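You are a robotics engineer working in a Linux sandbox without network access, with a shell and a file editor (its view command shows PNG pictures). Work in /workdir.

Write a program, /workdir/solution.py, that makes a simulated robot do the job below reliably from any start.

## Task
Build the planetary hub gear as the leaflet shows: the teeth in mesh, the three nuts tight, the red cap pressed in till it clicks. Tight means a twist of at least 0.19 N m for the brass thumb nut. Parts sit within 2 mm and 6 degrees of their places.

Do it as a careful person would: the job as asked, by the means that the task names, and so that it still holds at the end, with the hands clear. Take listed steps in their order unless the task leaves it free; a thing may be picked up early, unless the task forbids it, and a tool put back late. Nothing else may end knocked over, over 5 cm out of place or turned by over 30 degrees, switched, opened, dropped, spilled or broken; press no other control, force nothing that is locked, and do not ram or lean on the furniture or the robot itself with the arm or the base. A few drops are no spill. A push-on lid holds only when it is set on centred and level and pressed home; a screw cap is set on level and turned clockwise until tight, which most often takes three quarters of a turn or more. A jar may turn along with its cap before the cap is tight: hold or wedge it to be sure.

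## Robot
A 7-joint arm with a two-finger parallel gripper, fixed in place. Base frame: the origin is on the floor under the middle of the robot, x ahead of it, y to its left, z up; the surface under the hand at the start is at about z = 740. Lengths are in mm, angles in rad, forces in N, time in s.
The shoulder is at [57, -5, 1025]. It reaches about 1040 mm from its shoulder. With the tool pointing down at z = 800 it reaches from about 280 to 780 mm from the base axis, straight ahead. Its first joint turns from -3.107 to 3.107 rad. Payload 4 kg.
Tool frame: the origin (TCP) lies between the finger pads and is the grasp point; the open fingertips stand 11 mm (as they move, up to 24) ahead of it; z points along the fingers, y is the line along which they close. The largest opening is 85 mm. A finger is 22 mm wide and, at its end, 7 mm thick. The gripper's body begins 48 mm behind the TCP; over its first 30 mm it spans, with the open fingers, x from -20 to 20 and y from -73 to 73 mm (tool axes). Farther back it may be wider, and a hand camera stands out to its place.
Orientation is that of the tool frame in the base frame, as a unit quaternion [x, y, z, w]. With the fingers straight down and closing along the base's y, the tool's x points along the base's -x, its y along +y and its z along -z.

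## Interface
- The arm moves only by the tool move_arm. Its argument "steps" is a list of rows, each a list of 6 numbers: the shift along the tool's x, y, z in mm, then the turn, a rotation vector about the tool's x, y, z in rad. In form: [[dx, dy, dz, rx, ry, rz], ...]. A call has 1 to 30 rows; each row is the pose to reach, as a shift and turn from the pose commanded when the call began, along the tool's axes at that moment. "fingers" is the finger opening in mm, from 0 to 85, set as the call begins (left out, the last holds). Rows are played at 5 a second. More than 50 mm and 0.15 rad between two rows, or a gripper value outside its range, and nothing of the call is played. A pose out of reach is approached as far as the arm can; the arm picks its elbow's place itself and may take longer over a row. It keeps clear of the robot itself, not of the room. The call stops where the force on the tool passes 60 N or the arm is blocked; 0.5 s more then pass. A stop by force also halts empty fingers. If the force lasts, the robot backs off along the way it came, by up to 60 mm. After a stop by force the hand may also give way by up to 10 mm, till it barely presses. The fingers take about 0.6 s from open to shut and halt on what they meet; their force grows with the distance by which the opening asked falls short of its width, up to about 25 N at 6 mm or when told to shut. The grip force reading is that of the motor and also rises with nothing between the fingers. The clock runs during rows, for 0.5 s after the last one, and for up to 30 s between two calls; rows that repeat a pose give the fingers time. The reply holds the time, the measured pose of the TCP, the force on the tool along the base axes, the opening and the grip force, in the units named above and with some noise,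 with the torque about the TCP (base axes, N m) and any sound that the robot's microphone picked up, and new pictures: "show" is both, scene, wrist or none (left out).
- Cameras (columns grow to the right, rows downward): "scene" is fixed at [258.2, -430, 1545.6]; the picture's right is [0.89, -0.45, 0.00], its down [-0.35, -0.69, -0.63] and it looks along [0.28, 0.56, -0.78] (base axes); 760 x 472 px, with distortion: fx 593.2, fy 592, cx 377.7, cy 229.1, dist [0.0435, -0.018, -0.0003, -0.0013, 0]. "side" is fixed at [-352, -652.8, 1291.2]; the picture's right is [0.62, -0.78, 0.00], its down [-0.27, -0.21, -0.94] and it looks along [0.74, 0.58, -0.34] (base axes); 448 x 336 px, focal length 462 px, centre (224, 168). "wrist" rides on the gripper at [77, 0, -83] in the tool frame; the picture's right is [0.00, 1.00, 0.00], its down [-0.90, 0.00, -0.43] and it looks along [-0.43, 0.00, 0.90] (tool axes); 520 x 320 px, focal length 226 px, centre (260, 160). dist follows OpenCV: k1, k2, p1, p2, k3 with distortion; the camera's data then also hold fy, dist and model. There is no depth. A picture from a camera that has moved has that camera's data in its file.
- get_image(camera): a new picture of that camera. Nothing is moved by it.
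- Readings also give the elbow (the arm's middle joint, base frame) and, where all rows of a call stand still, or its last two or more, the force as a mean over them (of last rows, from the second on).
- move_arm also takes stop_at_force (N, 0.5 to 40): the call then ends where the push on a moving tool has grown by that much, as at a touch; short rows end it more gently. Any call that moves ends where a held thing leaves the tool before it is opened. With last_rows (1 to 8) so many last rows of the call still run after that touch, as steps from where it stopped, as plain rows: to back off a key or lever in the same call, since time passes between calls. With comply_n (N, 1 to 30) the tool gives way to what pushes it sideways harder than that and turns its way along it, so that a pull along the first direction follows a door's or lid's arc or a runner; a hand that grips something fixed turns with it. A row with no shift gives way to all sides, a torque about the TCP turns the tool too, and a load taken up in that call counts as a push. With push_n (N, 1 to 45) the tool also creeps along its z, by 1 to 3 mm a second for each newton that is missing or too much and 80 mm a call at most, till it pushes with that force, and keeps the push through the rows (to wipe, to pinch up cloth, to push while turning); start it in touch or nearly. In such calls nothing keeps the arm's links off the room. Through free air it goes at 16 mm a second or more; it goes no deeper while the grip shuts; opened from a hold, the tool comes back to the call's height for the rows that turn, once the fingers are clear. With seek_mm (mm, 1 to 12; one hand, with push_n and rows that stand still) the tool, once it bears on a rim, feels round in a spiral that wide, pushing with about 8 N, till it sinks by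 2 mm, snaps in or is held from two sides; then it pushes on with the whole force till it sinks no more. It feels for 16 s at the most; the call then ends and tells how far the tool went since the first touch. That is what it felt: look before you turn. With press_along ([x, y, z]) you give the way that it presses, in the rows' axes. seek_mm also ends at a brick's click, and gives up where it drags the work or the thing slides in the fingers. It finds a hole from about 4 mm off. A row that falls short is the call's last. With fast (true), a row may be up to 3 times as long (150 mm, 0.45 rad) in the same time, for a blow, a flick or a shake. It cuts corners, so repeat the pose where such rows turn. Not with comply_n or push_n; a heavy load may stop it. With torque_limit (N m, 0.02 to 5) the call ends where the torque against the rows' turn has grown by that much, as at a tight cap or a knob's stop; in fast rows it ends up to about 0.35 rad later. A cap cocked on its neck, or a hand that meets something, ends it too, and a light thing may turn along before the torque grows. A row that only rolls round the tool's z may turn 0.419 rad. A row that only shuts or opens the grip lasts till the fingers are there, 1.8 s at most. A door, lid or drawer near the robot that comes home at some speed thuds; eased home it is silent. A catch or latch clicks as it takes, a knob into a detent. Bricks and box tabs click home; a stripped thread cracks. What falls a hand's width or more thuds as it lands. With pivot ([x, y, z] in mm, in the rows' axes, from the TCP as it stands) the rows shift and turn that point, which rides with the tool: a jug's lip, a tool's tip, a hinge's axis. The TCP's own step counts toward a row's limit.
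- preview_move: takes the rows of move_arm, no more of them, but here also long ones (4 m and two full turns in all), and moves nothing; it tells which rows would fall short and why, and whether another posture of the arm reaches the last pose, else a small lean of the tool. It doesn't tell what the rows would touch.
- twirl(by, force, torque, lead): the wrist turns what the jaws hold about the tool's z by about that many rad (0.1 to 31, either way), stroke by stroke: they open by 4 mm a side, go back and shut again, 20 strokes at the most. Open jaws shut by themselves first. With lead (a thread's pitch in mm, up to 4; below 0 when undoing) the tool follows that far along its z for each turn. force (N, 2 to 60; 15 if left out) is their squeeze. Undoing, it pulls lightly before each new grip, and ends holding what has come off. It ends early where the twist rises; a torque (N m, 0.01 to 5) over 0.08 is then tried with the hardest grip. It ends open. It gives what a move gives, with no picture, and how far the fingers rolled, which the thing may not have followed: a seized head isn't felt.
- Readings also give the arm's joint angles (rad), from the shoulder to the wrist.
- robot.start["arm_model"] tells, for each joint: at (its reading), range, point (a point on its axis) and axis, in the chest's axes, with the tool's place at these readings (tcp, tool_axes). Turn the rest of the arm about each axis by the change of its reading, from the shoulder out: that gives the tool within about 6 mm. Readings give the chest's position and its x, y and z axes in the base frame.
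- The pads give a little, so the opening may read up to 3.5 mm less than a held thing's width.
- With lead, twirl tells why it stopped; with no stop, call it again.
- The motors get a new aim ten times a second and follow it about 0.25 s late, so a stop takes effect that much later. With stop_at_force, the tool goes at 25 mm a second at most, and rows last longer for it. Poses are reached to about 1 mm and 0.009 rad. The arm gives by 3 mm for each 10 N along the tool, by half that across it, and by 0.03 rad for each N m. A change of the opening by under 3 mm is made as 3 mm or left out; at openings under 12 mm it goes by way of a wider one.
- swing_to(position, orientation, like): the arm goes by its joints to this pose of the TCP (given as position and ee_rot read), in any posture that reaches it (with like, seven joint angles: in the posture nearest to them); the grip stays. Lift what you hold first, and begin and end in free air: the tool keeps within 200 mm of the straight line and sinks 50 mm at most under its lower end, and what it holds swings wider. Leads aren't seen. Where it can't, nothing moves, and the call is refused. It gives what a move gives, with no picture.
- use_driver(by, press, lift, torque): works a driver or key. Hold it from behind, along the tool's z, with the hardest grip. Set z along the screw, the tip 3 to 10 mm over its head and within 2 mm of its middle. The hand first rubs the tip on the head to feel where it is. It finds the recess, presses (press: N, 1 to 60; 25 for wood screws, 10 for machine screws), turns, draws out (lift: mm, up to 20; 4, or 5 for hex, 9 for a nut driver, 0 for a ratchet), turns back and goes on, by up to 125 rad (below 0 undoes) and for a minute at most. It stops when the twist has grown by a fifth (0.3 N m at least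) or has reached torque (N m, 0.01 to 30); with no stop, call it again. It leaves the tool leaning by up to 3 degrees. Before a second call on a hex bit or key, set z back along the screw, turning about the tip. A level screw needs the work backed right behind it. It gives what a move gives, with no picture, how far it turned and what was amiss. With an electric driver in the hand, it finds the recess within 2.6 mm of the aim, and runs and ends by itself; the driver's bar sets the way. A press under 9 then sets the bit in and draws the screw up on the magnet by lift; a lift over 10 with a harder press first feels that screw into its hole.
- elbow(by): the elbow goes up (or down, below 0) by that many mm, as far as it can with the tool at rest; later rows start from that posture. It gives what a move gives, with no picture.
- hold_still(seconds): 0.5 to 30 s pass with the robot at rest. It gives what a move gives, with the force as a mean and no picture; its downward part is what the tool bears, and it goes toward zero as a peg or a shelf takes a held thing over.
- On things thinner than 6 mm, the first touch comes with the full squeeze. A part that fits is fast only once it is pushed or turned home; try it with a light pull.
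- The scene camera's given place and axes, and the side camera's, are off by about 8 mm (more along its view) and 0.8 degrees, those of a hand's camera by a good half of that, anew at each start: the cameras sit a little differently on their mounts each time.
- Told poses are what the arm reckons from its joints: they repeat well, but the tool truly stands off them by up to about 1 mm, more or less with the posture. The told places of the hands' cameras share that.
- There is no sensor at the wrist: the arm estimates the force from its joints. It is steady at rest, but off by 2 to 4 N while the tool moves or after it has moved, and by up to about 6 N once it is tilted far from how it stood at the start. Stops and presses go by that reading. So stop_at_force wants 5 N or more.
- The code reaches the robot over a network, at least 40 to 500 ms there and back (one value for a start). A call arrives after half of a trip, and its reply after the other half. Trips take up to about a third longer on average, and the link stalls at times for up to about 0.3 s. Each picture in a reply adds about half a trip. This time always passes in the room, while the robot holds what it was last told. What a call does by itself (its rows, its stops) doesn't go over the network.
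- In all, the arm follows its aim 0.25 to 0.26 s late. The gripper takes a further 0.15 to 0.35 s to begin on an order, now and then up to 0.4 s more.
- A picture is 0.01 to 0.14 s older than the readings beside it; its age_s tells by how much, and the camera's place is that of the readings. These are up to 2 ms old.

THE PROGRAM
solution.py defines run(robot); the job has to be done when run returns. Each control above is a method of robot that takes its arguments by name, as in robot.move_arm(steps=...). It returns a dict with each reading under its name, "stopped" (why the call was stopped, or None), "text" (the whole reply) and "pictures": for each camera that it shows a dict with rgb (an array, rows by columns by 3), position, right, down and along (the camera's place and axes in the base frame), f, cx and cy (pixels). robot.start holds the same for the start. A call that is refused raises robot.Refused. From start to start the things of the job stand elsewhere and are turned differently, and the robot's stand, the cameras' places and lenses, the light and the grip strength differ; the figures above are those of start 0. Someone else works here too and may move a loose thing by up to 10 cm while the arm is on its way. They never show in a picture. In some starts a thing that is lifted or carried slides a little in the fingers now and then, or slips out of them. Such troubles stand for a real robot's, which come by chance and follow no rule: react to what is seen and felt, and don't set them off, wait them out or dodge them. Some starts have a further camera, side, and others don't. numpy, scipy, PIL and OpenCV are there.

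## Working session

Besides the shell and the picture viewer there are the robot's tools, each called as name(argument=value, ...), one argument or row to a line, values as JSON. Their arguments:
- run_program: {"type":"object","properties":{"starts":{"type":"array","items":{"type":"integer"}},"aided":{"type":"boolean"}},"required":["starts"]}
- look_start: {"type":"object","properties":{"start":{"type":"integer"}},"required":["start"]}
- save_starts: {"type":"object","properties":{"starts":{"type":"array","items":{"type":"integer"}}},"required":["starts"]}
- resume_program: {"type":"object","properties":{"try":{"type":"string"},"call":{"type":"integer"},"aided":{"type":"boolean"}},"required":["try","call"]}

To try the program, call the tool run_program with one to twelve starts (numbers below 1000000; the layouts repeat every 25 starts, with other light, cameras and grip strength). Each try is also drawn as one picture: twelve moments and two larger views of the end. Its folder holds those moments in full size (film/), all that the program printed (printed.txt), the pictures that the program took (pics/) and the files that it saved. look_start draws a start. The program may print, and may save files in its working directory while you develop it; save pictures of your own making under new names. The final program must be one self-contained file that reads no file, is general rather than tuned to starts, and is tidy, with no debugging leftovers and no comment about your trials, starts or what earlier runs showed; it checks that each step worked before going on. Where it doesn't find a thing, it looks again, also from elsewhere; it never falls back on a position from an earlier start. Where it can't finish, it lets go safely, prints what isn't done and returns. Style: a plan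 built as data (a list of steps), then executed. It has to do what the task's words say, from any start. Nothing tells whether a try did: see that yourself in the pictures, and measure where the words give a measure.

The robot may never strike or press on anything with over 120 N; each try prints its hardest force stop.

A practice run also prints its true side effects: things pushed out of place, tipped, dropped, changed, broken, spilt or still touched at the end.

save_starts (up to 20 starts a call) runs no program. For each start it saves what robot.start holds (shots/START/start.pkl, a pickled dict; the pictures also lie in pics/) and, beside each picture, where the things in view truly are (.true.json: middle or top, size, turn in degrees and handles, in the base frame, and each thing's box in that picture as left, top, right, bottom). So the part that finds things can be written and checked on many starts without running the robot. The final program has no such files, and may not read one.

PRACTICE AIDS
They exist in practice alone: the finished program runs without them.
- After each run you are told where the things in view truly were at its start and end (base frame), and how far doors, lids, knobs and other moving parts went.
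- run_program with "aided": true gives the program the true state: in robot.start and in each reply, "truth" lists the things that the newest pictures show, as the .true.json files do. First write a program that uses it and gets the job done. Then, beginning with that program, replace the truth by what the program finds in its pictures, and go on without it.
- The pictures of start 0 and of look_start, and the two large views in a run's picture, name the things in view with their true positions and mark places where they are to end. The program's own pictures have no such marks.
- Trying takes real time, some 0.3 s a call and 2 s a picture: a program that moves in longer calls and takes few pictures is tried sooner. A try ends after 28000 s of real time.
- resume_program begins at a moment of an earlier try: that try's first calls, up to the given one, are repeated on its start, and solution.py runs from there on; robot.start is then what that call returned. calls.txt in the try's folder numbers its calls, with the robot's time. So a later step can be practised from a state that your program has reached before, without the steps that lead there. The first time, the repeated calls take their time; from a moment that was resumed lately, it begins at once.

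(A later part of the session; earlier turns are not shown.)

```bash
cd /workdir; cat src/a_head.py src/c_arm.py src/e_scene.py
```

```text
"""Builds the planetary hub gear with the wrist camera as the only eye.

Lengths are in mm and angles in rad. Heights of parts are counted from the bench top.
"""
from dataclasses import dataclass, field, replace
from typing import Callable

import cv2
import numpy as np
from scipy.linalg import null_space
from scipy.ndimage import distance_transform_edt, gaussian_filter1d, map_coordinates
from scipy.optimize import least_squares
from scipy.spatial.transform import Rotation

THIRD = 2 * np.pi / 3
UP = np.array([0.0, 0.0, 1.0])

# The carrier.
DECK_Z, DECK_R = 12.2, 63.9
FLOOR_Z = 15.0
HOLE_CIRCLE, HOLE_R = 33.75, 5.05
STUD_CIRCLE, STUD_Z, STUD_R = 37.0, 56.0, 2.05
PILLAR_Z, PILLAR_R = 43.0, 6.5
POST_Z, POST_R = 39.0, 3.65

# The pin block and the washer rack.
BLOCK_LENGTH, BLOCK_WIDTH, BLOCK_HEIGHT, PIN_PITCH = 130.0, 40.0, 18.0, 44.0
RACK_WIDTH, RACK_HEIGHT, WASHER_PITCH = 56.0, 10.0, 46.0


class Trouble(Exception):
    """A step did not work."""


def wrap(angle, period=2 * np.pi):
    return (angle + period / 2) % period - period / 2


def polar(radius, angle):
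    return radius * np.array([np.cos(angle), np.sin(angle)])


def norm(vector, axis=-1):
    return np.linalg.norm(vector, axis=axis)


def circle(centre, radius, z, count=48):
    angles = np.arange(count) * 2 * np.pi / count
    return np.c_[np.asarray(centre)[:2] + polar(radius, angles).T, np.full(count, z)]


# ---------------------------------------------------------------- moving

SHOULDER = np.array([60.0, 0.0, 1025.0])
CAMERA = np.array([77.0, 0.0, -83.0])       # in the tool's axes
WRIST_BACK = 310.0
WRIST_REACH, LOADED_REACH = 722.0, 700.0    # from the shoulder; the second with a heavy part
FINGER_HALF_WIDTH = 11.0
GIVE = 0.3                                  # mm for each N along the tool


def attitude(yaw, lean=0.0):
    """The tool's axes with the camera towards `yaw` and the fingers leaning that way from straight down."""
    return Rotation.from_euler("ZY", [yaw, -lean]).as_matrix() @ np.diag([1.0, -1.0, -1.0])


def bearing(xy):
    return np.arctan2(xy[1] - SHOULDER[1], xy[0] - SHOULDER[0])


def tip_length(gap):
    return np.interp(gap, [20, 26, 40, 60, 85], [24.1, 23.8, 22.5, 18.8, 10.8])


@dataclass
class Pose:
    place: np.ndarray
    yaw: float
    lean: float = 0.0

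    def axes(self):
        return attitude(self.yaw, self.lean)

    def shifted(self, shift):
        return Pose(self.place + shift, self.yaw, self.lean)

    def at_height(self, z):
        return Pose(np.r_[self.place[:2], z], self.yaw, self.lean)

    def way_to(self, end, step=45.0, eased=False):
        """Poses on the straight way to `end`, a row apart."""
        rows = max(norm(end.place - self.place) / step, np.hypot(end.yaw - self.yaw, end.lean - self.lean) / 0.13)
        count = int(np.ceil(max(rows, 1)))
        shares = np.arange(1, count + 1) / count
        if eased and rows > 0.2:
            shares = np.r_[shares[:-1], 1 - 0.25 / count, 1]
        return [Pose(self.place + (end.place - self.place) * s, self.yaw + (end.yaw - self.yaw) * s,
                     self.lean + (end.lean - self.lean) * s) for s in shares]

    def stretch(self):
        return norm(self.place - WRIST_BACK * self.axes()[:, 2] - SHOULDER)

    def in_reach(self, reach=WRIST_REACH):
        heading = bearing(self.place)
        inward = -np.sin(self.lean) * np.cos(self.yaw - heading)
        return 300 < self.stretch() < reach and abs(self.yaw - heading) < 2.5 and inward < 0.4

    def drawn_back(self, radius=np.inf, reach=WRIST_REACH):
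        """The pose moved towards the shoulder until it is in reach and no farther out than `radius`."""
        out = self.place[:2] - SHOULDER[:2]
        pose = self.shifted(np.r_[out * (min(1.0, radius / norm(out)) - 1), 0])
        while pose.stretch() > reach:
            pose = pose.shifted(np.r_[-2 * out / norm(out), 0])
        return pose

    def tips(self, gap):
        """The height of the fingers' lowest corner."""
        return self.place[2] - tip_length(gap) * np.cos(self.lean) - FINGER_HALF_WIDTH * abs(np.sin(self.lean))

    def hand(self, gap):
        """Upright cylinders (x, y, radius, bottom) that cover the hand."""
        spheres = hand_spheres(gap)
        middles = spheres[:, :3] @ self.axes().T + self.place
        return np.c_[middles[:, :2], spheres[:, 3], middles[:, 2] - spheres[:, 3]]


def way_along(route, step, eased=False):
    return [pose for start, end in zip(route, route[1:]) for pose in start.way_to(end, step, eased)]


def hand_spheres(gap):
    """Spheres (x, y, z, radius) in the tool's axes that cover the hand."""
    tip, half = tip_length(gap), gap / 2
    spheres = [(83, 0, -96, 26), (-48, 0, -130, 25), (0, 0, -110, 45), (0, 0, -180, 47), (0, 0, -250, 47)]
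    for side in (-1, 1):
        spheres += [(62, 28 * side, -150, 28), (0, 45 * side, -62, 28), (0, (half + 16) * side, tip - 50, 18)]
        spheres += [(x, (half + thick) * side, tip - back, thick)
                    for x in (-7.5, 0, 7.5) for back, thick in ((3.5, 3.5), (14, 4.5), (28, 6))]
    return np.array(spheres)


def clearance(poses, gap, obstacles):
    """How far the hand stays from some upright cylinders (x, y, radius, top)."""
    hand = np.vstack([pose.hand(gap) for pose in poses])
    near = obstacles[norm(obstacles[:, None, :2] - [pose.place[:2] for pose in poses]).min(1) < 330]
    aside = norm(hand[:, None, :2] - near[:, :2]) - near[:, 2] - hand[:, 2:3]
    return np.maximum(aside, hand[:, 3:] - near[:, 3]).min(initial=200)


class Arm:
    """Moves the tool to poses in the base frame and keeps the latest readings.

    Rows count from the commanded pose, which no reading tells: the tool only stands near it.
    So it is reckoned from the rows that were sent and drawn slowly towards the readings.
    """

    def __init__(self, robot):
        self.robot = robot
        self.mount = np.zeros(6)
        self.sounds = []
        self.note(robot.start)

    def note(self, reply, aim=None):
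        """Takes in a reply; `aim` is the pose that was commanded, if it is known."""
        self.reply, self.gap = reply, reply["finger_gap"]
        self.place, self.axes = np.array(reply["position"], float), Rotation.from_quat(reply["ee_rot"]).as_matrix()
        if reply.get("heard"):
            self.sounds.append(str(reply["heard"]))
        if aim is None:
            yaw = np.arctan2(self.axes[0, 1], -self.axes[1, 1])
            near = bearing(self.place) + 1.3 * reply["joint angles"][6]
            self.pose = Pose(self.place, near + wrap(yaw - near), np.arcsin(self.axes[2, 0]))
            self.aim_place, self.aim_axes, self.readings = self.place, self.axes, 1
            return
        miss, twist = self.place - aim.place, Rotation.from_matrix(self.axes @ aim.axes().T).as_rotvec()
        self.readings += 1
        gain = max(1 / self.readings, 0.2) * (norm(miss) < 2.0 and norm(twist) < 0.02)
        self.pose, self.aim_place = aim, aim.place + gain * miss
        self.aim_axes = Rotation.from_rotvec(gain * twist).as_matrix() @ aim.axes()

    def send(self, poses, **options):
        """Plays poses as rows. Returns why the arm stopped early, or None."""
        for first in range(0, len(poses), 22):
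            chunk = poses[first:first + 22]
            rows = [[*self.aim_axes.T @ (p.place - self.aim_place),
                     *Rotation.from_matrix(self.aim_axes.T @ p.axes()).as_rotvec()] for p in chunk]
            reply = self.robot.move_arm(steps=np.round(rows, 4).tolist(), **options)
            self.note(reply, None if reply["stopped"] else chunk[-1])
            if reply["stopped"]:
                return reply["stopped"]
        return None

    def stay(self, **options):
        """A row that leaves the commanded pose as it is."""
        kept = self.aim_place, self.aim_axes, self.readings
        self.note(self.robot.move_arm(steps=[[0.0] * 6], **options), self.pose)
        self.aim_place, self.aim_axes, self.readings = kept

    def go(self, *route, step=45.0, eased=True, **options):
        """Straight moves through free air, from pose to pose."""
        way, end = way_along([self.pose, *route], step, eased), route[-1]
        for _ in range(3):
            stopped = self.send(way, **options)
            if stopped:
                raise Trouble(f"a move ended early ({stopped})")
            if norm(self.place - end.place) > 2.0:
                self.stay()
            if norm(self.place - end.place) <= 2.0 and norm(self.axes - end.axes(), None) < 0.04:
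                return
            if norm(self.reply["contact_force"]) > 18:
                raise Trouble("something is in the hand's way")
            trace("reaim", (self.place - end.place).round(1), round(norm(self.axes - end.axes(), None), 3), self.reply["contact_force"])
            self.note(self.reply)
            way = self.pose.way_to(end, 10.0)
        raise Trouble("the hand does not get to its place")

    def feel(self, z, force=6.0, step=1.5):
        """Goes straight down or up to a height, unless something bears first. Returns whether it did."""
        start = self.pose
        stopped = self.send(start.way_to(start.at_height(z), step), stop_at_force=force)
        if stopped:
            self.note(self.reply, start.at_height(self.place[2]))
        return bool(stopped)

    def roll(self, by, step=0.41, wait=0, **options):
        """Turns the upright tool about its axis, anticlockwise from above. Returns whether it was stopped."""
        count = int(np.clip(np.ceil(abs(by) / step), 1, 30 - wait))
        rows = [[0.0] * 6] * wait + [[0, 0, 0, 0, 0, -by * (k + 1) / count] for k in range(count)]
        start = self.pose
        reply = self.robot.move_arm(steps=rows, **options)
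        self.note(reply, None if reply["stopped"] or "push_n" in options else Pose(start.place, start.yaw + by))
        return bool(reply["stopped"])

    def seek(self, force, width):
        """Feels round for an opening under the held part, then takes the push off again."""
        down = np.round(-self.axes[2], 3).tolist()
        self.note(self.robot.move_arm(steps=[[0.0] * 6], push_n=force, seek_mm=width, press_along=down))
        trace("seek", self.place, self.reply["contact_force"], self.reply["text"].split("chest axes")[-1][60:])
        self.ease_off(force)

    def ease_off(self, force):
        """Draws the commanded pose back by as much as the arm gives under a push."""
        self.note(self.robot.move_arm(steps=[[*GIVE * force * self.axes[2], 0, 0, 0]]))

    def look(self, **options):
        self.stay(show="wrist", **options)
        view = View(self.reply["pictures"]["wrist"], self.mount)
        tip, half = tip_length(self.gap), self.gap / 2
        for side in (-1, 1):
            for xs, ys, zs in (((-12, 12), (half - 1, half + 11), (tip + 1.5, tip - 40)),
                               ((-19, 19), (12, half + 35), (tip - 36, -60))):
                view.hide(np.array([(x, side * y, z) for x in xs for y in ys for z in zs]) @ self.axes.T + self.place)
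        return view

    def wrist_flipped(self):
        """Whether the wrist is bent backwards, which leaves an upright tool too little roll one way."""
        return self.reply["joint angles"][5] < 0

    def unfold(self, end):
        """Swings to a pose with the elbow up and the last joint in the middle of its range."""
        heading = bearing(end.place)
        like = [heading, 0.15, 0.0, 1.9, 0.0, 0.9, end.yaw - heading]
        orientation = Rotation.from_matrix(end.axes()).as_quat().tolist()
        self.note(self.robot.swing_to(position=end.place.tolist(), orientation=orientation, like=like))


# ---------------------------------------------------------------- the bench

CELL = 5.0
XS, YS = np.arange(150.0, 1100, CELL), np.arange(-450.0, 900, CELL)
CELLS = np.stack(np.meshgrid(XS, YS, indexing="ij"), -1)


def read_cells(layer, xy):
    return map_coordinates(np.float32(layer), np.moveaxis((xy - CELLS[0, 0]) / CELL, -1, 0), order=1)


class Scene:
    """What is known of the bench and of the things on it."""

    def __init__(self):
        self.floor, self.hue = 740.0, np.zeros(2)
        self.bare, self.usable = np.zeros((2, *CELLS.shape[:2]), bool)
        self.leaflet = np.zeros((0, 4))
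        self.things, self.stands, self.rack_angle = [], [], np.pi / 2
        self.carrier, self.built = None, []

    def seat(self, name, index=0):
        """Where the axis of a part belongs."""
        if name in ("pin", "washer", "planet") and index < 3:
            return HOLES[index].centre(self.carrier)
        return STUDS[index].centre(self.carrier) if name == "nut" else self.carrier[:2].copy()

    def build_solids(self):
        if self.carrier is None:
            return []
        solids = CARRIER.solids(self.carrier[:2], 0)
        solids += [(*stud.centre(self.carrier), *size) for stud in STUDS for size in ((PILLAR_R, PILLAR_Z), (3, STUD_Z))]
        for name, index in self.built:
            if name == "ring":
                solids += [(x, y, 6, top) for x, y, top in circle(self.carrier, RING_WALL_R, RING.seat + RING.height, 40)]
            else:
                solids += KINDS[name].solids(self.seat(name, index), KINDS[name].seat)
        return solids

    def solids(self, without=None):
        """Upright cylinders (x, y, radius, top) for the build, the stands and the loose parts."""
        loose = [solid for thing in self.things if thing is not without for solid in thing.solids()]
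        return np.reshape(self.build_solids() + self.stands + loose, (-1, 4)) + self.floor * np.array([0, 0, 0, 1])

    def obstacles(self, without=None, over=0.0):
        """The leaflet, and the solids that stand out over a height."""
        solids = self.solids(without)
        return np.vstack([self.leaflet, solids[solids[:, 3] > self.floor + over + 3]])

    def room(self, xy):
        """How far it is from some points to anything but bare bench."""
        return read_cells(CELL * distance_transform_edt(self.bare), xy)

    def bench_top(self):
        """The cells that lie well inside the outline of the bare bench."""
        outlines = cv2.findContours(np.uint8(self.bare), cv2.RETR_EXTERNAL, cv2.CHAIN_APPROX_SIMPLE)[0]
        inside = cv2.fillConvexPoly(np.zeros(self.bare.shape, np.uint8), cv2.convexHull(max(outlines, key=cv2.contourArea)), 1)
        return cv2.erode(inside, np.ones((9, 9)), borderValue=0) > 0

    def mark(self, xy, radius, bare):
        self.bare[norm(CELLS - xy) < radius] = bare

    def easy_spots(self):
        spots = CELLS[::4, ::4].reshape(-1, 2)
        return spots[abs(norm(spots - SHOULDER[:2]) - 510) < 125]

    def detour(self, start, end, radius):
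        """The point by way of which a part is carried over the most bare bench."""
        vias = np.vstack([(start + end) / 2, self.easy_spots()])
        shares, costs = np.linspace(0, 1, 30)[:, None, None], 0
        for point in (start, end):
            crowded = np.clip(1 - (self.room(point + shares * (vias - point)) - radius) / 30, 0, 1).mean(0)
            costs = costs + norm(vias - point) * (1 + 3 * crowded)
        return vias[costs.argmin()]

    def map_bench(self, views):
        """Notes where the bench is bare, where the leaflet stands, and where the hand can get at things."""
        self.hue = bench_colour(views)
        bare, leaflet = np.zeros((2, *CELLS.shape[:2]), bool)
        for view in views:
            layers = colour_layers(view, self.hue)
            paper = leaflet_mask(view, layers, self.floor)
            plain = cv2.erode(layers["bench"] * view.open * (1 - paper), np.ones((3, 3)))
            plain, paper = view.from_above([plain, paper], self.floor, XS, YS)
            bare |= plain > 0.5
            leaflet |= paper > 0.5
        leaflet &= ~bare
        hidden = np.maximum.accumulate(leaflet, 0)
        behind = np.cumsum(hidden, 0) * CELL
        columns = np.dstack([CELLS, np.full_like(behind, 15), self.floor + np.minimum(3 * behind + 45, 300)])
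        self.bare, self.leaflet = bare, columns[::4, ::4][(leaflet & (behind < 140))[::4, ::4]]
        self.usable = (CELL * distance_transform_edt(~hidden) > 15) & (norm(CELLS - SHOULDER[:2]) < 920)

    def take_stock(self, views, names, sought=None):
        """Notes the upright loose parts that the views show, and their stands. In doubt a part is of the kind sought."""
        self.things = [t for t in self.things if not t.laid_out and t.score > 1]
        for view in views:
            for score, name, xy in spot_parts(view, self.hue, self.floor, names):
                on_carrier = self.carrier is not None and norm(xy - self.carrier[:2]) < CARRIER.radius
                if on_carrier or not read_cells(self.usable, xy[None]):
                    continue
                score += 0.7 * (name == sought and score > 1.5)
                rivals = [t for t in self.things if norm(t.xy - xy) < max(20, KINDS[name].radius / 2)]
                if not rivals or score > max(t.score for t in rivals):
                    self.things = [t for t in self.things if t not in rivals]
                    self.things.append(Thing(name, xy, KINDS[name].rest, score, laid_out=True))
        washers, pins = ([t.xy for t in self.things if t.name == name and t.laid_out] for name in ("washer", "pin"))
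        pairs = [complex(*(a - b)) ** 2 for a in washers for b in washers if abs(norm(a - b) - WASHER_PITCH) < 5]
        if pairs:
            self.rack_angle = np.angle(sum(pairs)) / 2
        self.stands += [(*xy, RACK_WIDTH / 2, RACK_HEIGHT) for xy in washers]
        self.stands += [(*xy, PIN_PITCH / 2, BLOCK_HEIGHT) for xy in pins]
        trace("stock", *[f"{t.name}{t.score:.1f}@{t.xy[0]:.0f},{t.xy[1]:.0f}" for t in self.things])

    def strays(self, views, name):
        """Places where a part may have fallen: where its colour shows unexplained, and on the build and the stands."""
        shown, coloured = np.sum([view.from_above([view.open, view.open * colour_layers(view, self.hue)[KINDS[name].colour]],
                                                  self.floor + 5, XS, YS) for view in views], 0)
        share = coloured / (shown + 0.5)
        for x, y, radius, _ in self.solids():
            share[norm(CELLS - (x, y)) < radius + 10] = 0
        share = cv2.GaussianBlur(share * self.bench_top() * self.usable, (0, 0), 1.2)
        peaks = (share == cv2.dilate(share, np.ones((13, 13)))) & (share > 0.08)
        trace("strays", *[f"{s:.2f}@{x:.0f},{y:.0f}" for (x, y), s in zip(CELLS[peaks], share[peaks])])
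        places = sorted(zip(share[peaks], CELLS[peaks]), key=lambda place: -place[0])[:4] + [(0.05, self.carrier[:2])]
        for stand in self.stands:
            if all(norm(xy - stand[:2]) > 60 for _, xy in places):
                places.append((0.0, np.array(stand[:2])))
        return [Thing(name, xy, 0.0, score, axis=None) for score, xy in places]
```

```bash
cd /workdir; cat src/d_parts.py src/b_outline.py src/z_dev.py
```

```text
# ---------------------------------------------------------------- the parts

@dataclass
class Kind:
    """A kind of part. Heights count from its underside; `rest` and `seat` from the bench to its underside."""
    profile: list       # cylinders (radius, from, to) along its axis
    bore: float
    colour: str
    width: float        # between the jaws
    grip_z: float       # of the fingertips
    seat: float         # in the build
    rims: list
    rest: float = 0.0   # where it is laid out
    teeth: int = 0
    tooth_radii: tuple = ()
    tooth_z: float = 0.0

    def __post_init__(self):
        self.radius, self.height = max(self.profile)[0], self.profile[-1][2]
        self.flat, self.heavy = self.radius > self.height, self.radius > 40
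        self.reach = LOADED_REACH if self.heavy else WRIST_REACH
        self.least_upright = 0.8 if self.heavy else -0.01 if len(self.profile) == 1 else -1.0

    def depth(self, upright):
        """How far it reaches below its middle; `upright` is the upward part of its axis."""
        aslant = np.sqrt(max(0.0, 1 - upright ** 2))
        return max(radius * aslant - (z - self.height / 2) * upright for radius, *ends in self.profile for z in ends)

    def solids(self, xy, base):
        return [(*xy, radius, base + top) for radius, _, top in self.profile]

    def phase(self, view, xy, base):
        """The turn of its teeth and how clearly they show."""
        return tooth_phase(view, xy, base + self.tooth_z, self.tooth_radii, self.teeth) if self.teeth else (0.0, 1.0)


def thrice(rim, distance, angle):
    return [replace(rim, offset=(distance, angle + k * THIRD)) for k in range(3)]


def raised(rim, by):
    return replace(rim, z=rim.z + by)


DECK = Rim(DECK_R, DECK_Z, "grey", 1)
POST = Rim(POST_R, POST_Z, "grey", 1)
HOLES = thrice(Rim(HOLE_R, FLOOR_Z, "grey", -1), HOLE_CIRCLE, 0.0)
STUDS = thrice(Rim(STUD_R, STUD_Z, "grey", 1), STUD_CIRCLE, THIRD / 2)
COVER_HOLES = (thrice(Rim(5.5, 5, "blue", -1), HOLE_CIRCLE, 0.0)
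               + thrice(Rim(3.6, 5, "blue", -1), STUD_CIRCLE, THIRD / 2))

CARRIER = Kind([(70, 0, DECK_Z), (49.5, DECK_Z, FLOOR_Z), (5, FLOOR_Z, POST_Z)], 0, "steel", 10, 20, 0, [DECK])
RING = Kind([(62, 0, 19)], 52, "black", 12, 1.2, DECK_Z,
            [Rim(62, 19, "grey", -1, facing=-1), Rim(62, 0, "grey", -1, facing=1)],
            teeth=42, tooth_radii=(52.5, 55), tooth_z=19)
PIN = Kind([(5, 0, 44)], 0, "gleam", 10, 31, 3.3, [Rim(3.5, 44, "grey", 1)], rest=4)
WASHER = Kind([(13, 0, 2)], 5.6, "yellow", 25.5, -2.5, FLOOR_Z, [Rim(12.8, 2, "warm", 1), Rim(5.6, 2, "warm", -1)], rest=15)
PLANET = Kind([(20.3, 0, 14), (10, 14, 24)], 5.3, "gleam", 20, 16, 17, [Rim(5.35, 24, "grey", -1)],
              teeth=15, tooth_radii=(16.5, 18.5), tooth_z=14)
SUN = Kind([(16.5, 0, 14), (9.3, 14, 24)], 5.3, "yellow", 18.5, 16, 17, [Rim(5.35, 24, "grey", -1)],
           teeth=12, tooth_radii=(13, 15), tooth_z=14)
COVER = Kind([(47, 0, 5), (17.5, 5, 18)], 10, "blue", 35, 7, 42.5, [Rim(47.2, 5, "blue", 1)])
NUT = Kind([(7, 0, 12), (12.3, 12, 22)], 2.8, "yellow", 24.3, 14, 48.0, [Rim(3.1, 22, "grey", -1), Rim(12, 22, "warm", 1)])
CAP = Kind([(10.5, 0, 6), (15, 6, 14.5), (12.5, 14.5, 18)], 0, "red", 29.7, 9, 54.5, [Rim(14.3, 14, "red", 1)])
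KINDS = {"carrier": CARRIER, "ring": RING, "pin": PIN, "washer": WASHER, "planet": PLANET, "sun": SUN,
         "cover": COVER, "nut": NUT, "cap": CAP}

RING_WALL_R = 55.6          # the middle of the ring's wall
NUT_LEAD = 1.0              # of its thread
NUT_TIPS = 63.5             # fingertips that turn a nut pass over the cover's boss
NUT_TWIST = 0.4             # N m at the wrist that end a stroke: well over the 0.19 asked and the reading's noise


@dataclass(eq=False)
class Thing:
    """A loose part; `xy` is under its middle and `base` is the height of its lowest point."""
    name: str
    xy: np.ndarray
    base: float
    score: float = 9.0
    laid_out: bool = False      # seen standing where it was laid out
    axis: np.ndarray = field(default_factory=UP.copy)       # None while it is not known how it lies
    turn: float = 0.0
    measured: bool = False

    @property
    def kind(self):
        return KINDS[self.name]

    def stands(self):
        return self.axis is not None and self.axis[2] == 1

    def middle(self, floor):
        return np.r_[self.xy, floor + self.base + self.kind.depth(self.axis[2])]

    def solids(self):
        kind = self.kind
        if self.stands():
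            return kind.solids(self.xy, self.base)
        return [(*self.xy, np.hypot(kind.radius, kind.height / 2), self.base + kind.height)]

    def settle(self, middle, axis, floor):
        """Takes on a fitted pose, rounded to standing or lying where it is close to that."""
        self.xy, self.axis, self.base = middle[:2], axis, middle[2] - floor - self.kind.depth(axis[2])
        if self.base < 3.5:
            self.base = 0.0
            if abs(axis[2]) < 0.26:
                self.axis = np.r_[axis[:2] / norm(axis[:2]), 0.0]
        if abs(axis[2]) > (0.95 if self.base == 0 and not self.kind.flat else 0.99):
            self.axis = UP * np.sign(axis[2])


def slope_of(image):
    down, across = np.gradient(cv2.GaussianBlur(image, (0, 0), 1.0))
    return down + 1j * across


def plan_spectra(view, colour, z, xs, ys):
    """On a level plane: where a colour shows, and edges with their doubled direction; as Fourier spectra."""
    red, green, blue = np.moveaxis(np.log(view.rgb + 8), 2, 0)
    layers = [cv2.erode(view.open, np.ones((5, 5)), borderValue=0), colour, green, 3 * (red - green), 3 * (blue - green)]
    usable, colour, *channels = view.from_above(layers, z, xs, ys)
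    edges = sum(slope_of(channel) ** 2 for channel in channels)
    edges *= usable / (abs(edges) + 0.06 * np.sqrt(abs(edges)) + 1e-9)
    return np.fft.rfft2([colour * usable, edges.real, edges.imag])


def outline_spectra(view, kind, middle, axis, pitch, size):
    """The filters that answer to a part's body and edges, seen on the level plane through its middle."""
    spokes = circle((0, 0), 1.0, 0.0, 24)[:, :2] @ null_space([axis]).T

    def drawn(radius, *heights):
        rays = np.vstack([middle + (z - kind.height / 2) * axis + radius * spokes for z in heights]) - view.place
        flat = view.place[:2] - middle[:2] + rays[:, :2] * (middle[2] - view.place[2]) / rays[:, 2:]
        corners = cv2.convexHull(np.int32((flat[:, ::-1] / pitch + size // 2) * 48 + 16))
        return cv2.fillConvexPoly(np.zeros((3 * size, 3 * size), np.uint8), corners, 1, shift=4) > 0

    order = 1 if (view.place - middle) @ axis > 0 else -1
    faces = np.zeros((3 * size, 3 * size), np.uint8)
    for k, (radius, *ends) in enumerate(kind.profile[::order]):
        faces[drawn(radius, *ends)] = 2 * k + 1
        faces[drawn(radius, ends[::order][1])] = 2 * k + 2
    if kind.bore:
        far, near = (drawn(kind.bore, z) for z in (0, kind.height)[::order])
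        faces[near] = faces.max() + 1
        faces[near & far] = 0
    areas = [cv2.resize(np.float32(faces == k), (size, size), interpolation=cv2.INTER_AREA) for k in range(faces.max() + 1)]
    body, slopes = 1 - areas[0], np.array([slope_of(area) for area in areas + areas[:1]])
    halo = cv2.GaussianBlur(body, (0, 0), max(2.5 / pitch, 1.5)) * (1 - body)
    edges = (slopes ** 2 / (abs(slopes) + 1e-9)).sum(0) / abs(slopes).sum()
    filters = [body / body.sum() - 0.6 * halo / halo.sum(), 1.5 * edges.real, 1.5 * edges.imag]
    return np.fft.rfft2(np.fft.ifftshift(filters, (1, 2))).conj()


def match_outline(views, colours, kind, middle, axes, reach, heights, floor, solids, size=96):
    """Tries a part at every place near `middle`, with each of the axes, clear of the bench and of solids.

    Returns the best score, with its middle and axis.
    """
    pitch = 2 * (reach + 1.25 * np.hypot(kind.radius, kind.height / 2) + 4) / size
    offsets = (np.arange(size) - size // 2) * pitch
    xs, ys = middle[0] + offsets, middle[1] + offsets
    places = np.stack(np.meshgrid(xs, ys, indexing="ij"), -1)
    inside = norm(places[:, :, None] - solids[:, :2]) < solids[:, 2] - kind.bore
    headroom = heights[:, None, None] - np.where(inside, solids[:, 3], floor).max(2, initial=floor)
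    allowed = (norm(places - middle[:2]) <= reach) & (headroom > min(kind.radius, kind.height / 2) - 4)
    plans = np.array([[plan_spectra(v, c, z, xs, ys) for v, c in zip(views, colours)] for z in heights], np.complex64)
    best = (-9.0, middle, axes[0])
    for axis in axes:
        filters = np.array([outline_spectra(view, kind, middle, axis, pitch, size) for view in views], np.complex64)
        scores = np.fft.irfft2((plans * filters).sum((1, 2))) / len(views) + 0.06 * (abs(headroom - kind.depth(axis[2])) < 3)
        scores[~allowed | (heights - kind.depth(axis[2]) < floor - 3)[:, None, None]] = -9
        level, *cell = np.unravel_index(scores.argmax(), scores.shape)
        if scores.max() > best[0]:
            best = (float(scores.max()), np.r_[places[tuple(cell)], heights[level]], axis)
    return best


def directions(spacing):
    """Unit vectors in all directions, about so far apart."""
    return np.array([[*polar(np.sin(tilt), turn), np.cos(tilt)]
                     for tilt in np.linspace(0, np.pi, 2 * round(np.pi / 2 / spacing) + 1)
                     for turn in np.linspace(0, 2 * np.pi, max(1, round(2 * np.pi * np.sin(tilt) / spacing)), False)])


def fit_outline(views, colours, kind, near, floor, solids):
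    """The score, middle and axis of a part that lies anyhow near a place."""
    coarse, fine = directions(0.39), directions(0.085)
    coarse = coarse[coarse[:, 2] >= kind.least_upright]

    def match(middle, axes, reach, heights):
        return match_outline(views, colours, kind, middle, axes, reach, heights, floor, solids)

    _, middle, _ = match(np.r_[near, floor + 15], coarse, 65, floor + np.arange(1.0, 85, 4))
    score, middle, axis = match(middle, coarse, 12, middle[2] + np.arange(-15, 15.1, 2.5))
    for _ in range(3):
        before, (score, middle, axis) = score, match(middle, fine[fine @ axis > 0.96], 5, middle[2] + np.arange(-4, 4.1))
        if score < before + 0.02:
            break
    return score, middle, axis




# ---- development harness
import pickle as _pk, traceback as _tb, copy as _cp, time as _tm
_LOG, _LINES, _run, _N, _JOB, _STATES, _RESUME, _T, _KEPT, _HOOKS = [], [], run, [0], [], {}, [], [0.0], [], []
_NAMES = {"pin": "planet pin", "washer": "bronze thrust washer", "planet": "planet gear", "sun": "sun gear", "nut": "brass thumb nut",
          "cap": "cap", "cover": "blue carrier cover", "ring": "black ring gear", "carrier": "planet carrier"}
np.set_printoptions(suppress=True, linewidth=200)
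def _truth(job, name, xy):
    t = [x for x in job.arm.reply.get("truth", []) if x["name"].endswith(_NAMES[name])]
    t = min(t, key=lambda x: norm(np.array(x["centre"][:2]) - xy[:2])) if t else None
    return t and ((np.array(t["centre"]) - [0, 0, 740]).tolist(), t.get("tilt"), t.get("yaw"))
def _keep(job, thing, views, solids, middle):
    t = _truth(job, thing.name, middle)
    _KEPT.append(dict(name=thing.name, near=thing.xy, solids=solids, floor=job.floor, hue=job.hue, truth=t, call=_N[0], mount=job.arm.mount,
                      views=[dict(rgb=np.uint8(v.rgb), open=v.open, place=v.place, axes=v.axes, focal=v.focal, centre=v.centre) for v in views]))
    return t
def trace(*a):
    if a[0] == "JOB":
        job = a[1]; _JOB[:] = a[1:]
        if _RESUME:
            st = _pk.loads(_RESUME[0]); job.arm.mount = st.pop("mount"); del a[2][:len(a[2]) - st.pop("left")]
            st["things"] = [Thing(**t) for t in st["things"]]; st["failed_grips"] = [Pose(**p) for p in st["failed_grips"]]
            job.__dict__.update(st)
        return
    if a[0] == "STEP" and _JOB:
        job = _JOB[0]
        st = {k: v for k, v in job.__dict__.items() if k not in ("arm", "held")}
        st["things"] = [dict(t.__dict__) for t in job.things]; st["failed_grips"] = [dict(p.__dict__) for p in job.failed_grips]
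        st["mount"], st["left"] = job.arm.mount, len(_JOB[1])
        _STATES[_N[0]] = _pk.dumps(st)
        a = a + ("t", _T[0], "cpu", round(_tm.process_time(), 1))
    line = f"[{_N[0]}] " + " ".join(str(x) for x in a).replace("\n", " | ")
    _LINES.append(line); _LOG.append(("trace", line, None))
class _Spy:
    def __init__(s, r): s._r = r
    def call(s, k, **kw):
        rep = getattr(s._r, k)(**kw); _N[0] += 1; _T[0] = rep.get("t", _T[0])
        _LOG.append((k, {a: (b if a != "steps" else (len(b), b[-1])) for a, b in kw.items()}, rep))
        if rep.get("heard"): trace("SOUND", rep["heard"])
        if rep.get("stopped") and ("left the tool" in rep["stopped"] or not {"stop_at_force", "torque_limit"} & set(kw)): trace("STOPPED", rep["stopped"][:150], rep["position"])
        return rep
    def __getattr__(s, k):
        v = getattr(s._r, k)
        if k in ("start", "Refused") or not callable(v): return v
        def f(**kw):
            for hook in _HOOKS:
                rep = hook(s, k, kw)
                if rep: return rep
            return s.call(k, **kw)
        return f
def print(*a): _LINES.append("PRINT " + " ".join(map(str, a)))
def run(robot):
    import builtins
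    try:
        _run(_Spy(robot))
    except Exception:
        trace("CRASH", _tb.format_exc()[-900:])
    finally:
        _pk.dump(_LOG, open("log.pkl", "wb")); _pk.dump(_STATES, open("states.pkl", "wb")); _pk.dump(_KEPT, open("kept.pkl", "wb"))
        open("trace.txt", "w").write("\n".join(_LINES) + "\n")
        builtins.print([l[:60] for l in _LINES if "STEP" in l][-1:], sum("TROUBLE" in l for l in _LINES), "troubles", _LINES[-1][:80])
```

```bash
cd /workdir; cat src/b_see.py; cat tmp/dev_inject.py tmp/dev_short.py tmp/dev_seed.py mk.sh resume.sh
```

```text
# ---------------------------------------------------------------- seeing

class View:
    """A wrist picture with its camera. `mount` corrects the told place and axes of the camera."""

    def __init__(self, picture, mount):
        self.focal = picture["f"]
        self.centre = np.array([picture["cx"], picture["cy"]]) - 0.5
        rgb = picture["rgb"]
        if picture.get("dist") is not None:
            lens = np.array([[self.focal, 0, self.centre[0]], [0, self.focal, self.centre[1]], [0, 0, 1]])
            rgb = cv2.undistort(rgb, lens, np.array(picture["dist"], float))
        self.rgb = rgb.astype(np.float32)
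        self.layers = {}
        self.open = np.ones(rgb.shape[:2], np.uint8)
        axes = np.array([picture["right"], picture["down"], picture["along"]]).T
        self.told_axes = Rotation.from_matrix(axes).as_matrix()
        self.told_place = np.array(picture["position"], float)
        self.remount(mount)

    def remount(self, mount):
        self.place = self.told_place + self.told_axes @ mount[:3]
        self.axes = self.told_axes @ Rotation.from_rotvec(mount[3:6]).as_matrix()

    def project(self, points):
        local = (points - self.place) @ self.axes
        return local[..., :2] / np.maximum(local[..., 2:], 1.0) * self.focal + self.centre

    def on_plane(self, pixels, z):
        flat = (pixels - self.centre) / self.focal
        rays = np.concatenate([flat, np.ones_like(flat[..., :1])], -1) @ self.axes.T
        return self.place[:2] + rays[..., :2] * (z - self.place[2]) / np.minimum(rays[..., 2:], -0.05)

    def hide(self, points):
        """Marks the picture of a convex body as not to be used."""
        hull = cv2.convexHull(np.clip(self.project(points), -2000, 2000).astype(np.int32))
        cv2.fillConvexPoly(self.open, hull, 0)

    def read(self, layer, pixels):
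        return map_coordinates(layer, [pixels[..., 1], pixels[..., 0]], order=1, output=float)

    def shows(self, pixels):
        return self.read(self.open, pixels) > 0.99

    def from_above(self, layers, z, xs, ys):
        """Resamples picture layers on a level grid; rows follow x and columns y."""
        grid = np.stack(np.meshgrid(xs, ys, [z], indexing="ij"), -1)[:, :, 0]
        pixels = self.project(grid).astype(np.float32)
        return [cv2.remap(np.float32(layer), pixels, None, cv2.INTER_LINEAR) for layer in layers]

    def layer(self, name):
        """A picture layer in which things of the named colour are bright."""
        if name not in self.layers:
            red, green, blue = np.moveaxis(self.rgb + 12, 2, 0)
            ratios = {"grey": (red + green + blue) / 3, "warm": red / blue, "red": red / green, "blue": blue / red}
            self.layers[name] = 100 * np.log(ratios[name])
        return self.layers[name]


@dataclass
class Rim:
    """A level circular edge of a part; `sign` is +1 where the inside is brighter in `layer`.

    With `facing` only the arc counts whose outer wall looks to the camera (+1) or away from it (-1).
    """
    radius: float
    z: float
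    layer: str
    sign: int
    offset: tuple = (0.0, 0.0)      # distance and angle from the part's axis
    facing: int = 0

    def centre(self, pose):
        return pose[:2] + polar(self.offset[0], self.offset[1] + pose[2])

    def count(self):
        return int(np.clip(5 * self.radius, 20, 120))


def edge_slopes(view, rim, centres, floor, offsets):
    """The brightness step across a rim, for each centre, point of the rim and radial offset."""
    spokes = circle((0, 0), 1.0, 0.0, rim.count())
    base = np.c_[centres, np.full(len(centres), floor + rim.z)]
    pixels = view.project(base[:, None, None] + spokes[None, :, None] * (rim.radius + offsets)[:, None])
    levels = view.read(view.layer(rim.layer), pixels)
    outward = (view.place[:2] - centres) @ spokes[:, :2].T - rim.radius
    return pixels, -rim.sign * levels, view.shows(pixels).all(-1) & (rim.facing * outward >= 0)


def coarse_fit(view, rims, pose, floor, reach):
    """Tries shifts of the pose on a grid and returns the one at which the rims stand out most."""
    steps = np.arange(-reach, reach + 0.01, max(0.5, reach / 12))
    shifts = np.stack(np.meshgrid(steps, steps), -1).reshape(-1, 2)
    span = max(0.7, reach / 14)
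    score = np.zeros(len(shifts))
    for rim in rims:
        _, levels, seen = edge_slopes(view, rim, rim.centre(pose) + shifts, floor, np.array([-span, span]))
        score += (np.clip(levels[..., 1] - levels[..., 0], -25, 25) * seen).mean(1) * np.sqrt(rim.count())
    return pose + np.r_[shifts[score.argmax()], 0]


def edge_pixels(view, rim, pose, floor, width=1.3):
    """The picture points of a rim near where the pose puts it, and how many were looked for."""
    centre = rim.centre(pose)
    grain = norm(np.r_[centre, floor + rim.z] - view.place) / view.focal / 4
    offsets = np.arange(-round(width / grain) - 5, round(width / grain) + 6) * grain
    pixels, levels, seen = (a[0] for a in edge_slopes(view, rim, centre[None], floor, offsets))
    slope = gaussian_filter1d(levels, 2, axis=1, order=1) * 4
    peak, row = slope[:, 4:-4].argmax(1) + 4, np.arange(len(slope))
    before, top, after = slope[row, peak - 1], slope[row, peak], slope[row, peak + 1]
    part = 0.5 * (before - after) / np.minimum(before - 2 * top + after, -1e-6)
    found = pixels[row, peak] + part[:, None] * (pixels[row, peak + 1] - pixels[row, peak])
    return found[seen & (top > 3) & (top >= before) & (top >= after)], int(seen.sum())


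def rim_misses(view, rim, pixels, pose, floor):
    return norm(view.on_plane(pixels, floor + rim.z) - rim.centre(pose)) - rim.radius


def fit_rims(view, rims, pose, floor, reach=3.0, turn_doubt=1e-4):
    """Fits x, y and turn of a part to its rims. Returns the pose and the share of rim that agrees."""
    guess = np.r_[pose, 0.0][:3]
    pose = coarse_fit(view, rims, guess, floor, reach)
    for width in (1.6, 1.0):
        edges = [edge_pixels(view, rim, pose, floor, width) for rim in rims]

        def misses(x):
            return [rim_misses(view, rim, pixels, x[:3], floor) - swell
                    for rim, (pixels, _), swell in zip(rims, edges, x[3:])]

        def costs(x):
            return np.concatenate(misses(x) + [x[3:] * 2, (x[:2] - pose[:2]) * 0.02, [(x[2] - guess[2]) / turn_doubt * 0.1]])

        best = least_squares(costs, np.r_[pose, np.zeros(len(rims))], loss="soft_l1", f_scale=0.12,
                             x_scale=np.r_[1, 1, 0.02, np.ones(len(rims))]).x
        pose = best[:3]
    agreeing = sum((abs(m) < 0.45).sum() for m in misses(best))
    wanted = max(sum(seen for _, seen in edges), 0.3 * sum(rim.count() for rim in rims))
    return pose, agreeing / wanted


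def fit_turned(view, rims, pose, floor):
    """Like fit_rims, for a threefold part whose place is known well and whose turn is not."""
    turns, span = pose[2] + np.arange(-THIRD / 2, THIRD / 2, 0.02), np.array([-1.5, 1.5])
    contrast = sum(np.diff(edge_slopes(view, rim, np.array([rim.centre(np.r_[pose[:2], t]) for t in turns]),
                                       floor, span)[1]).mean((1, 2)) for rim in rims)
    return fit_rims(view, rims, np.r_[pose[:2], turns[contrast.argmax()]], floor, 1.0, 0.1)


def tooth_phase(view, centre, z, radii, teeth):
    """The angle of a bright tooth, and how clearly the pattern of that many teeth shows (0 to 1)."""
    count = teeth * 12
    angles = np.arange(count) * 2 * np.pi / count
    pixels = view.project(np.array([circle(centre, r, z, count) for r in np.linspace(*radii, 4)]))
    seen = view.shows(pixels).all(0)
    levels = view.read(view.layer("grey"), pixels).mean(0)
    trend = gaussian_filter1d(levels * seen, 8, mode="wrap") / (gaussian_filter1d(seen * 1.0, 8, mode="wrap") + 1e-6)
    ripple = (levels - trend) * seen
    wave = (ripple * np.exp(1j * teeth * angles)).sum()
    return np.angle(wave) / teeth, abs(wave) / (np.sqrt((ripple ** 2).sum() * seen.sum() / 2) + 1e-6)


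def bench_colour(views):
    """The commonest hue in some views of the bench, as log red/green and log blue/green."""
    logs = np.log(np.concatenate([cv2.blur(v.rgb, (5, 5))[v.open > 0][::7] for v in views]) + 4)
    hues = logs[:, [0, 2]] - logs[:, [1]]
    hue = np.median(hues, 0)
    for radius in (0.15, 0.08, 0.05):
        hue = np.median(hues[norm(hues - hue) < radius], 0)
    return hue


def colour_layers(view, bench_hue):
    """For each named colour a layer from 0 to 1, and the log brightness beside the bench's."""
    logs = np.log(cv2.GaussianBlur(view.rgb, (0, 0), 0.6) + 4)
    red, blue = np.moveaxis(logs[..., [0, 2]] - logs[..., [1]] - bench_hue, 2, 0)
    plain = (np.hypot(red, blue) < 0.07) & (view.open > 0)
    light = logs[..., 1] - np.median(logs[..., 1][plain] if plain.sum() > 500 else logs[..., 1])

    def over(value, low, high):
        return np.clip((value - low) / (high - low), 0, 1)

    warmth, white = red - blue, over(view.rgb.min(2), 225, 245)
    layers = {
        "bench": over(np.hypot(red, blue), 0.12, 0.07) * over(light, -0.85, -0.6) * (1 - white),
        "red": over(red, 0.5, 0.65) * over(blue, -0.5, -0.35),
        "blue": over(warmth, -0.2, -0.35),
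        "yellow": over(blue, -0.17, -0.27),
        "cream": over(warmth, 0.2, 0.27) * over(warmth, 0.55, 0.45) * over(light, -0.7, -0.5),
        "steel": np.maximum(over(warmth, 0.07, 0.13) * over(blue, -0.25, -0.17) * over(light, -0.9, -0.6), white),
        "black": over(light, -0.45, -0.7) * over(np.hypot(red, blue), 0.4, 0.3),
    }
    ridges = cv2.morphologyEx(light, cv2.MORPH_TOPHAT, cv2.getStructuringElement(cv2.MORPH_ELLIPSE, (17, 17)))
    gaudy = np.max([layers[name] for name in ("red", "blue", "yellow")], 0)
    layers["gleam"] = over(ridges, 0.15, 0.4) * over(light, -0.5, -0.2) * (1 - gaudy)
    layers["light"], layers["shine"] = light, light - blue
    return {name: np.float32(layer) for name, layer in layers.items()}


def cream_patches(view, layers):
    """The convex outlines of the cream patches in a picture: the leaflet and the pin block."""
    cream = cv2.morphologyEx(np.uint8(layers["cream"] > 0.5) & view.open, cv2.MORPH_OPEN, np.ones((3, 3)))
    cream = cv2.morphologyEx(cream, cv2.MORPH_CLOSE, np.ones((5, 5)))
    for outline in cv2.findContours(cream, cv2.RETR_EXTERNAL, cv2.CHAIN_APPROX_SIMPLE)[0]:
        hull = cv2.convexHull(outline)
        if cv2.contourArea(outline) > max(400, 0.6 * cv2.contourArea(hull)):
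            yield hull[:, 0]


def leaflet_mask(view, layers, floor):
    """The part of the picture that the leaflet covers: a cream patch far wider than the pin block."""
    mask = np.zeros_like(view.open)
    for hull in cream_patches(view, layers):
        if min(cv2.minAreaRect(np.float32(view.on_plane(hull * 1.0, floor)))[1]) > 95:
            cv2.fillConvexPoly(mask, hull, 1)
    return mask


def spot_pin_block(view, layers, floor):
    """The three sockets of the pin block as (score, xy), if all of the block shows."""
    for hull in cream_patches(view, layers):
        corners = cv2.boxPoints(cv2.minAreaRect(np.float32(view.on_plane(hull * 1.0, floor + 14))))
        short, long = sorted((corners[1] - corners[0], corners[2] - corners[1]), key=norm)
        misfit = abs(norm(long) - BLOCK_LENGTH) + abs(norm(short) - BLOCK_WIDTH)
        if misfit < 22:
            yield from ((2 - misfit / 22, corners.mean(0) + k * PIN_PITCH * long / norm(long)) for k in (-1, 0, 1))


# What each upright part looks like, as tests on circles (radius, height) round its axis.
# A test wants the mean of a layer on the first circle, less that on the second, to reach a value.
LOOKS = {
    "carrier": [("steel", (57, 12), None, 0.7), ("light", (59, 12), (67, 11), 0.2), ("steel", (20, 15), None, 0.5),
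                ("bench", (80, 0), None, 0.5)],
    "ring": [("black", (59, 19), None, 0.85), ("light", (67, 19), (59, 19), 0.35), ("bench", (20, 0), None, 0.5)],
    "cover": [("blue", (43, 5), None, 0.75), ("blue", (43, 5), (52, 5), 0.6), ("blue", (26, 5), None, 0.6)],
    "cap": [("red", (10, 14), None, 0.85), ("red", (12.5, 14), (17.5, 14), 0.5), ("bench", (24, 14), None, 0.35)],
    "nut": [("yellow", (8, 22), None, 0.85), ("light", (4.6, 22), (1, 22), 0.45), ("yellow", (10, 22), (15, 22), 0.5),
            ("bench", (20, 22), None, 0.35)],
    "sun": [("yellow", (7.5, 24), None, 0.8), ("light", (7.2, 24), (3.3, 24), 0.6), ("yellow", (12, 14), None, 0.8),
            ("bench", (26, 14), None, 0.4)],
    "planet": [("steel", (8, 24), None, 0.65), ("light", (7.5, 24), (3.3, 24), 0.6), ("steel", (13, 14), None, 0.6),
               ("bench", (30, 14), None, 0.4)],
    "washer": [("yellow", (9, 17), None, 0.85), ("shine", (9, 17), (2.5, 17), 0.2), ("shine", (10.5, 17), (15.5, 17), 0.3),
               ("yellow", (2.5, 17), None, 0.5), ("yellow", (18, 10), None, 0.7)],
}


def spot_parts(view, bench_hue, floor, kinds):
    """Finds upright parts of the given kinds; returns (score, kind, xy), best first."""
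    layers = colour_layers(view, bench_hue)
    usable = view.open & (1 - leaflet_mask(view, layers, floor))
    found = [(score, "pin", xy) for score, xy in spot_pin_block(view, layers, floor) if "pin" in kinds]
    for kind in (k for k in kinds if k in LOOKS):
        key, (radius, z), _, _ = LOOKS[kind][0]
        scale = view.focal / (view.place[2] - floor - z)
        stride = max(1, int(scale * (2.5 if radius > 40 else 1.2)))
        near = cv2.blur(layers[key] * usable, (int(2.4 * radius * scale),) * 2)[::stride, ::stride] > 0.08
        places = view.on_plane(np.argwhere(near)[:, ::-1] * float(stride), floor + z)
        score = np.zeros(len(places))
        for name, *rounds, wanted in LOOKS[kind]:
            value = np.zeros(len(places))
            for sign, (r, height) in zip((1, -1), filter(None, rounds)):
                pixels = view.project(circle((0, 0), r, floor + height, 20) + np.c_[places, 0 * score][:, None])
                seen = view.read(usable, pixels)
                value += sign * (view.read(layers[name], pixels) * seen).sum(1) / (seen.sum(1) + 1e-6)
                value[seen.mean(1) < 0.6] = -9
            score += value / wanted / len(LOOKS[kind])
            places, score = places[value >= wanted], score[value >= wanted]
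        while len(places):
            same = norm(places - places[score.argmax()]) < max(18, radius)
            best = same & (score > 0.97 * score.max())
            found.append((float(score.max()), kind, places[best].mean(0)))
            places, score = places[~same], score[~same]
    return sorted(found, key=lambda item: -item[0])



_RNG, _DROPS = [], []
def _inject(spy, k, kw):
    """Lets a carried part go, as a slip would."""
    job = _JOB[0]
    if not _RNG: _RNG.append(np.random.default_rng(int(abs(spy._r.start["position"][0] * 10 + spy._r.start["position"][1] * 1000)) + _SEED))
    rng, held = _RNG[0], job.held
    if k != "move_arm" or not held or set(kw) - {"steps"} or len(kw["steps"]) < 3 or len(_DROPS) >= _MAXDROPS: return None
    rows = kw["steps"]
    if rng.random() > _RATE.get(held.thing.name, 0) * len(rows) / 30 or _DROPS.count(held.thing.name) >= 2: return None
    cut = int(rng.integers(1, len(rows)))
    spy.call(k, steps=rows[:cut])
    r0 = Rotation.from_rotvec(rows[cut - 1][3:])
    rest = [[*r0.inv().apply(np.array(r[:3]) - rows[cut - 1][:3]), *(r0.inv() * Rotation.from_rotvec(r[3:])).as_rotvec()] for r in rows[cut:cut + 3]]
    toss = rng.random() < _TOSS and not held.thing.kind.heavy
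    if toss:
        way = rng.choice([-1, 1]) if abs(job.arm.pose.lean) < 0.1 else np.sign(job.arm.pose.lean)
        spy.call(k, steps=[[0, 0, -4 * j, 0, way * 0.13 * j, 0] for j in range(1, 6)])
        rest = [[0.0] * 6] * 3
    spy.call(k, steps=np.round(rest, 4).tolist(), fingers=held.grip.width + 14)
    if toss:
        spy.call(k, steps=[[0, 0, 0, 0, -way * 0.13 * j, 0] for j in range(1, 6)])
    rep = dict(spy.call(k, steps=[[0.0] * 6], fingers=0))
    _DROPS.append(held.thing.name); trace("INJECTED", held.thing.name, toss, rep["position"], rep["finger_gap"])
    rep["stopped"] = "stopped in row 1: the held thing left the tool"
    return rep
_HOOKS.append(_inject)
_SEED, _MAXDROPS, _TOSS = 0, 6, 0.4
_RATE = dict(ring=0.3, pin=0.3, washer=0.2, planet=0.25, sun=0.6, cover=0.4, nut=0.9, cap=0.8)

_steps = {s.text: s for s in PLAN}
_names0 = [(s.part, s.index) for s in PLAN if s.part != "carrier"]
Job.wanted_names = lambda job: list({p: None for p, i in _names0 if (p, i) not in job.built})
PLAN[:] = [s for s in PLAN if s.part not in ("nut",)] + [_steps["start nut 1 on its stud"]]
ATTEMPTS = 8
_begin0 = Job.begin_high
def _begin(job, pose):
    q = job.arm.reply["joint angles"]; _begin0(job, pose); trace("HIGH", np.round(q, 1), np.round(job.arm.reply["joint angles"], 1))
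Job.begin_high = _begin
_SEED, _MAXDROPS, _TOSS = 11, 6, 0.2
#!/bin/bash
cd /workdir; cat src/a_head.py src/b_see.py src/b_outline.py src/c_arm.py src/d_parts.py src/e_scene.py src/f_hand.py src/g_job.py > solution.py
if [ "$1" = final ]; then sed -i '/^ *trace(/d' solution.py; else cat src/z_dev.py "$@" >> solution.py; fi
python3 -c "import ast;ast.parse(open('/workdir/solution.py').read())"; wc -l solution.py; date
#!/bin/bash
# resume.sh RUN CALL [extra dev file]
cd /workdir; python3 - "$@" <<'P'
import pickle,sys,base64,zlib
st=pickle.load(open(f'runs/{sys.argv[1]}/states.pkl','rb'))[int(sys.argv[2])]
open('tmp/dev_resume.py','w').write("import base64 as _b, zlib as _z\n_RESUME.append(_z.decompress(_b.b64decode(%r)))\n"%base64.b64encode(zlib.compress(st)).decode()+(open(sys.argv[3]).read() if len(sys.argv)>3 else ''))
P
./mk.sh tmp/dev_resume.py
```

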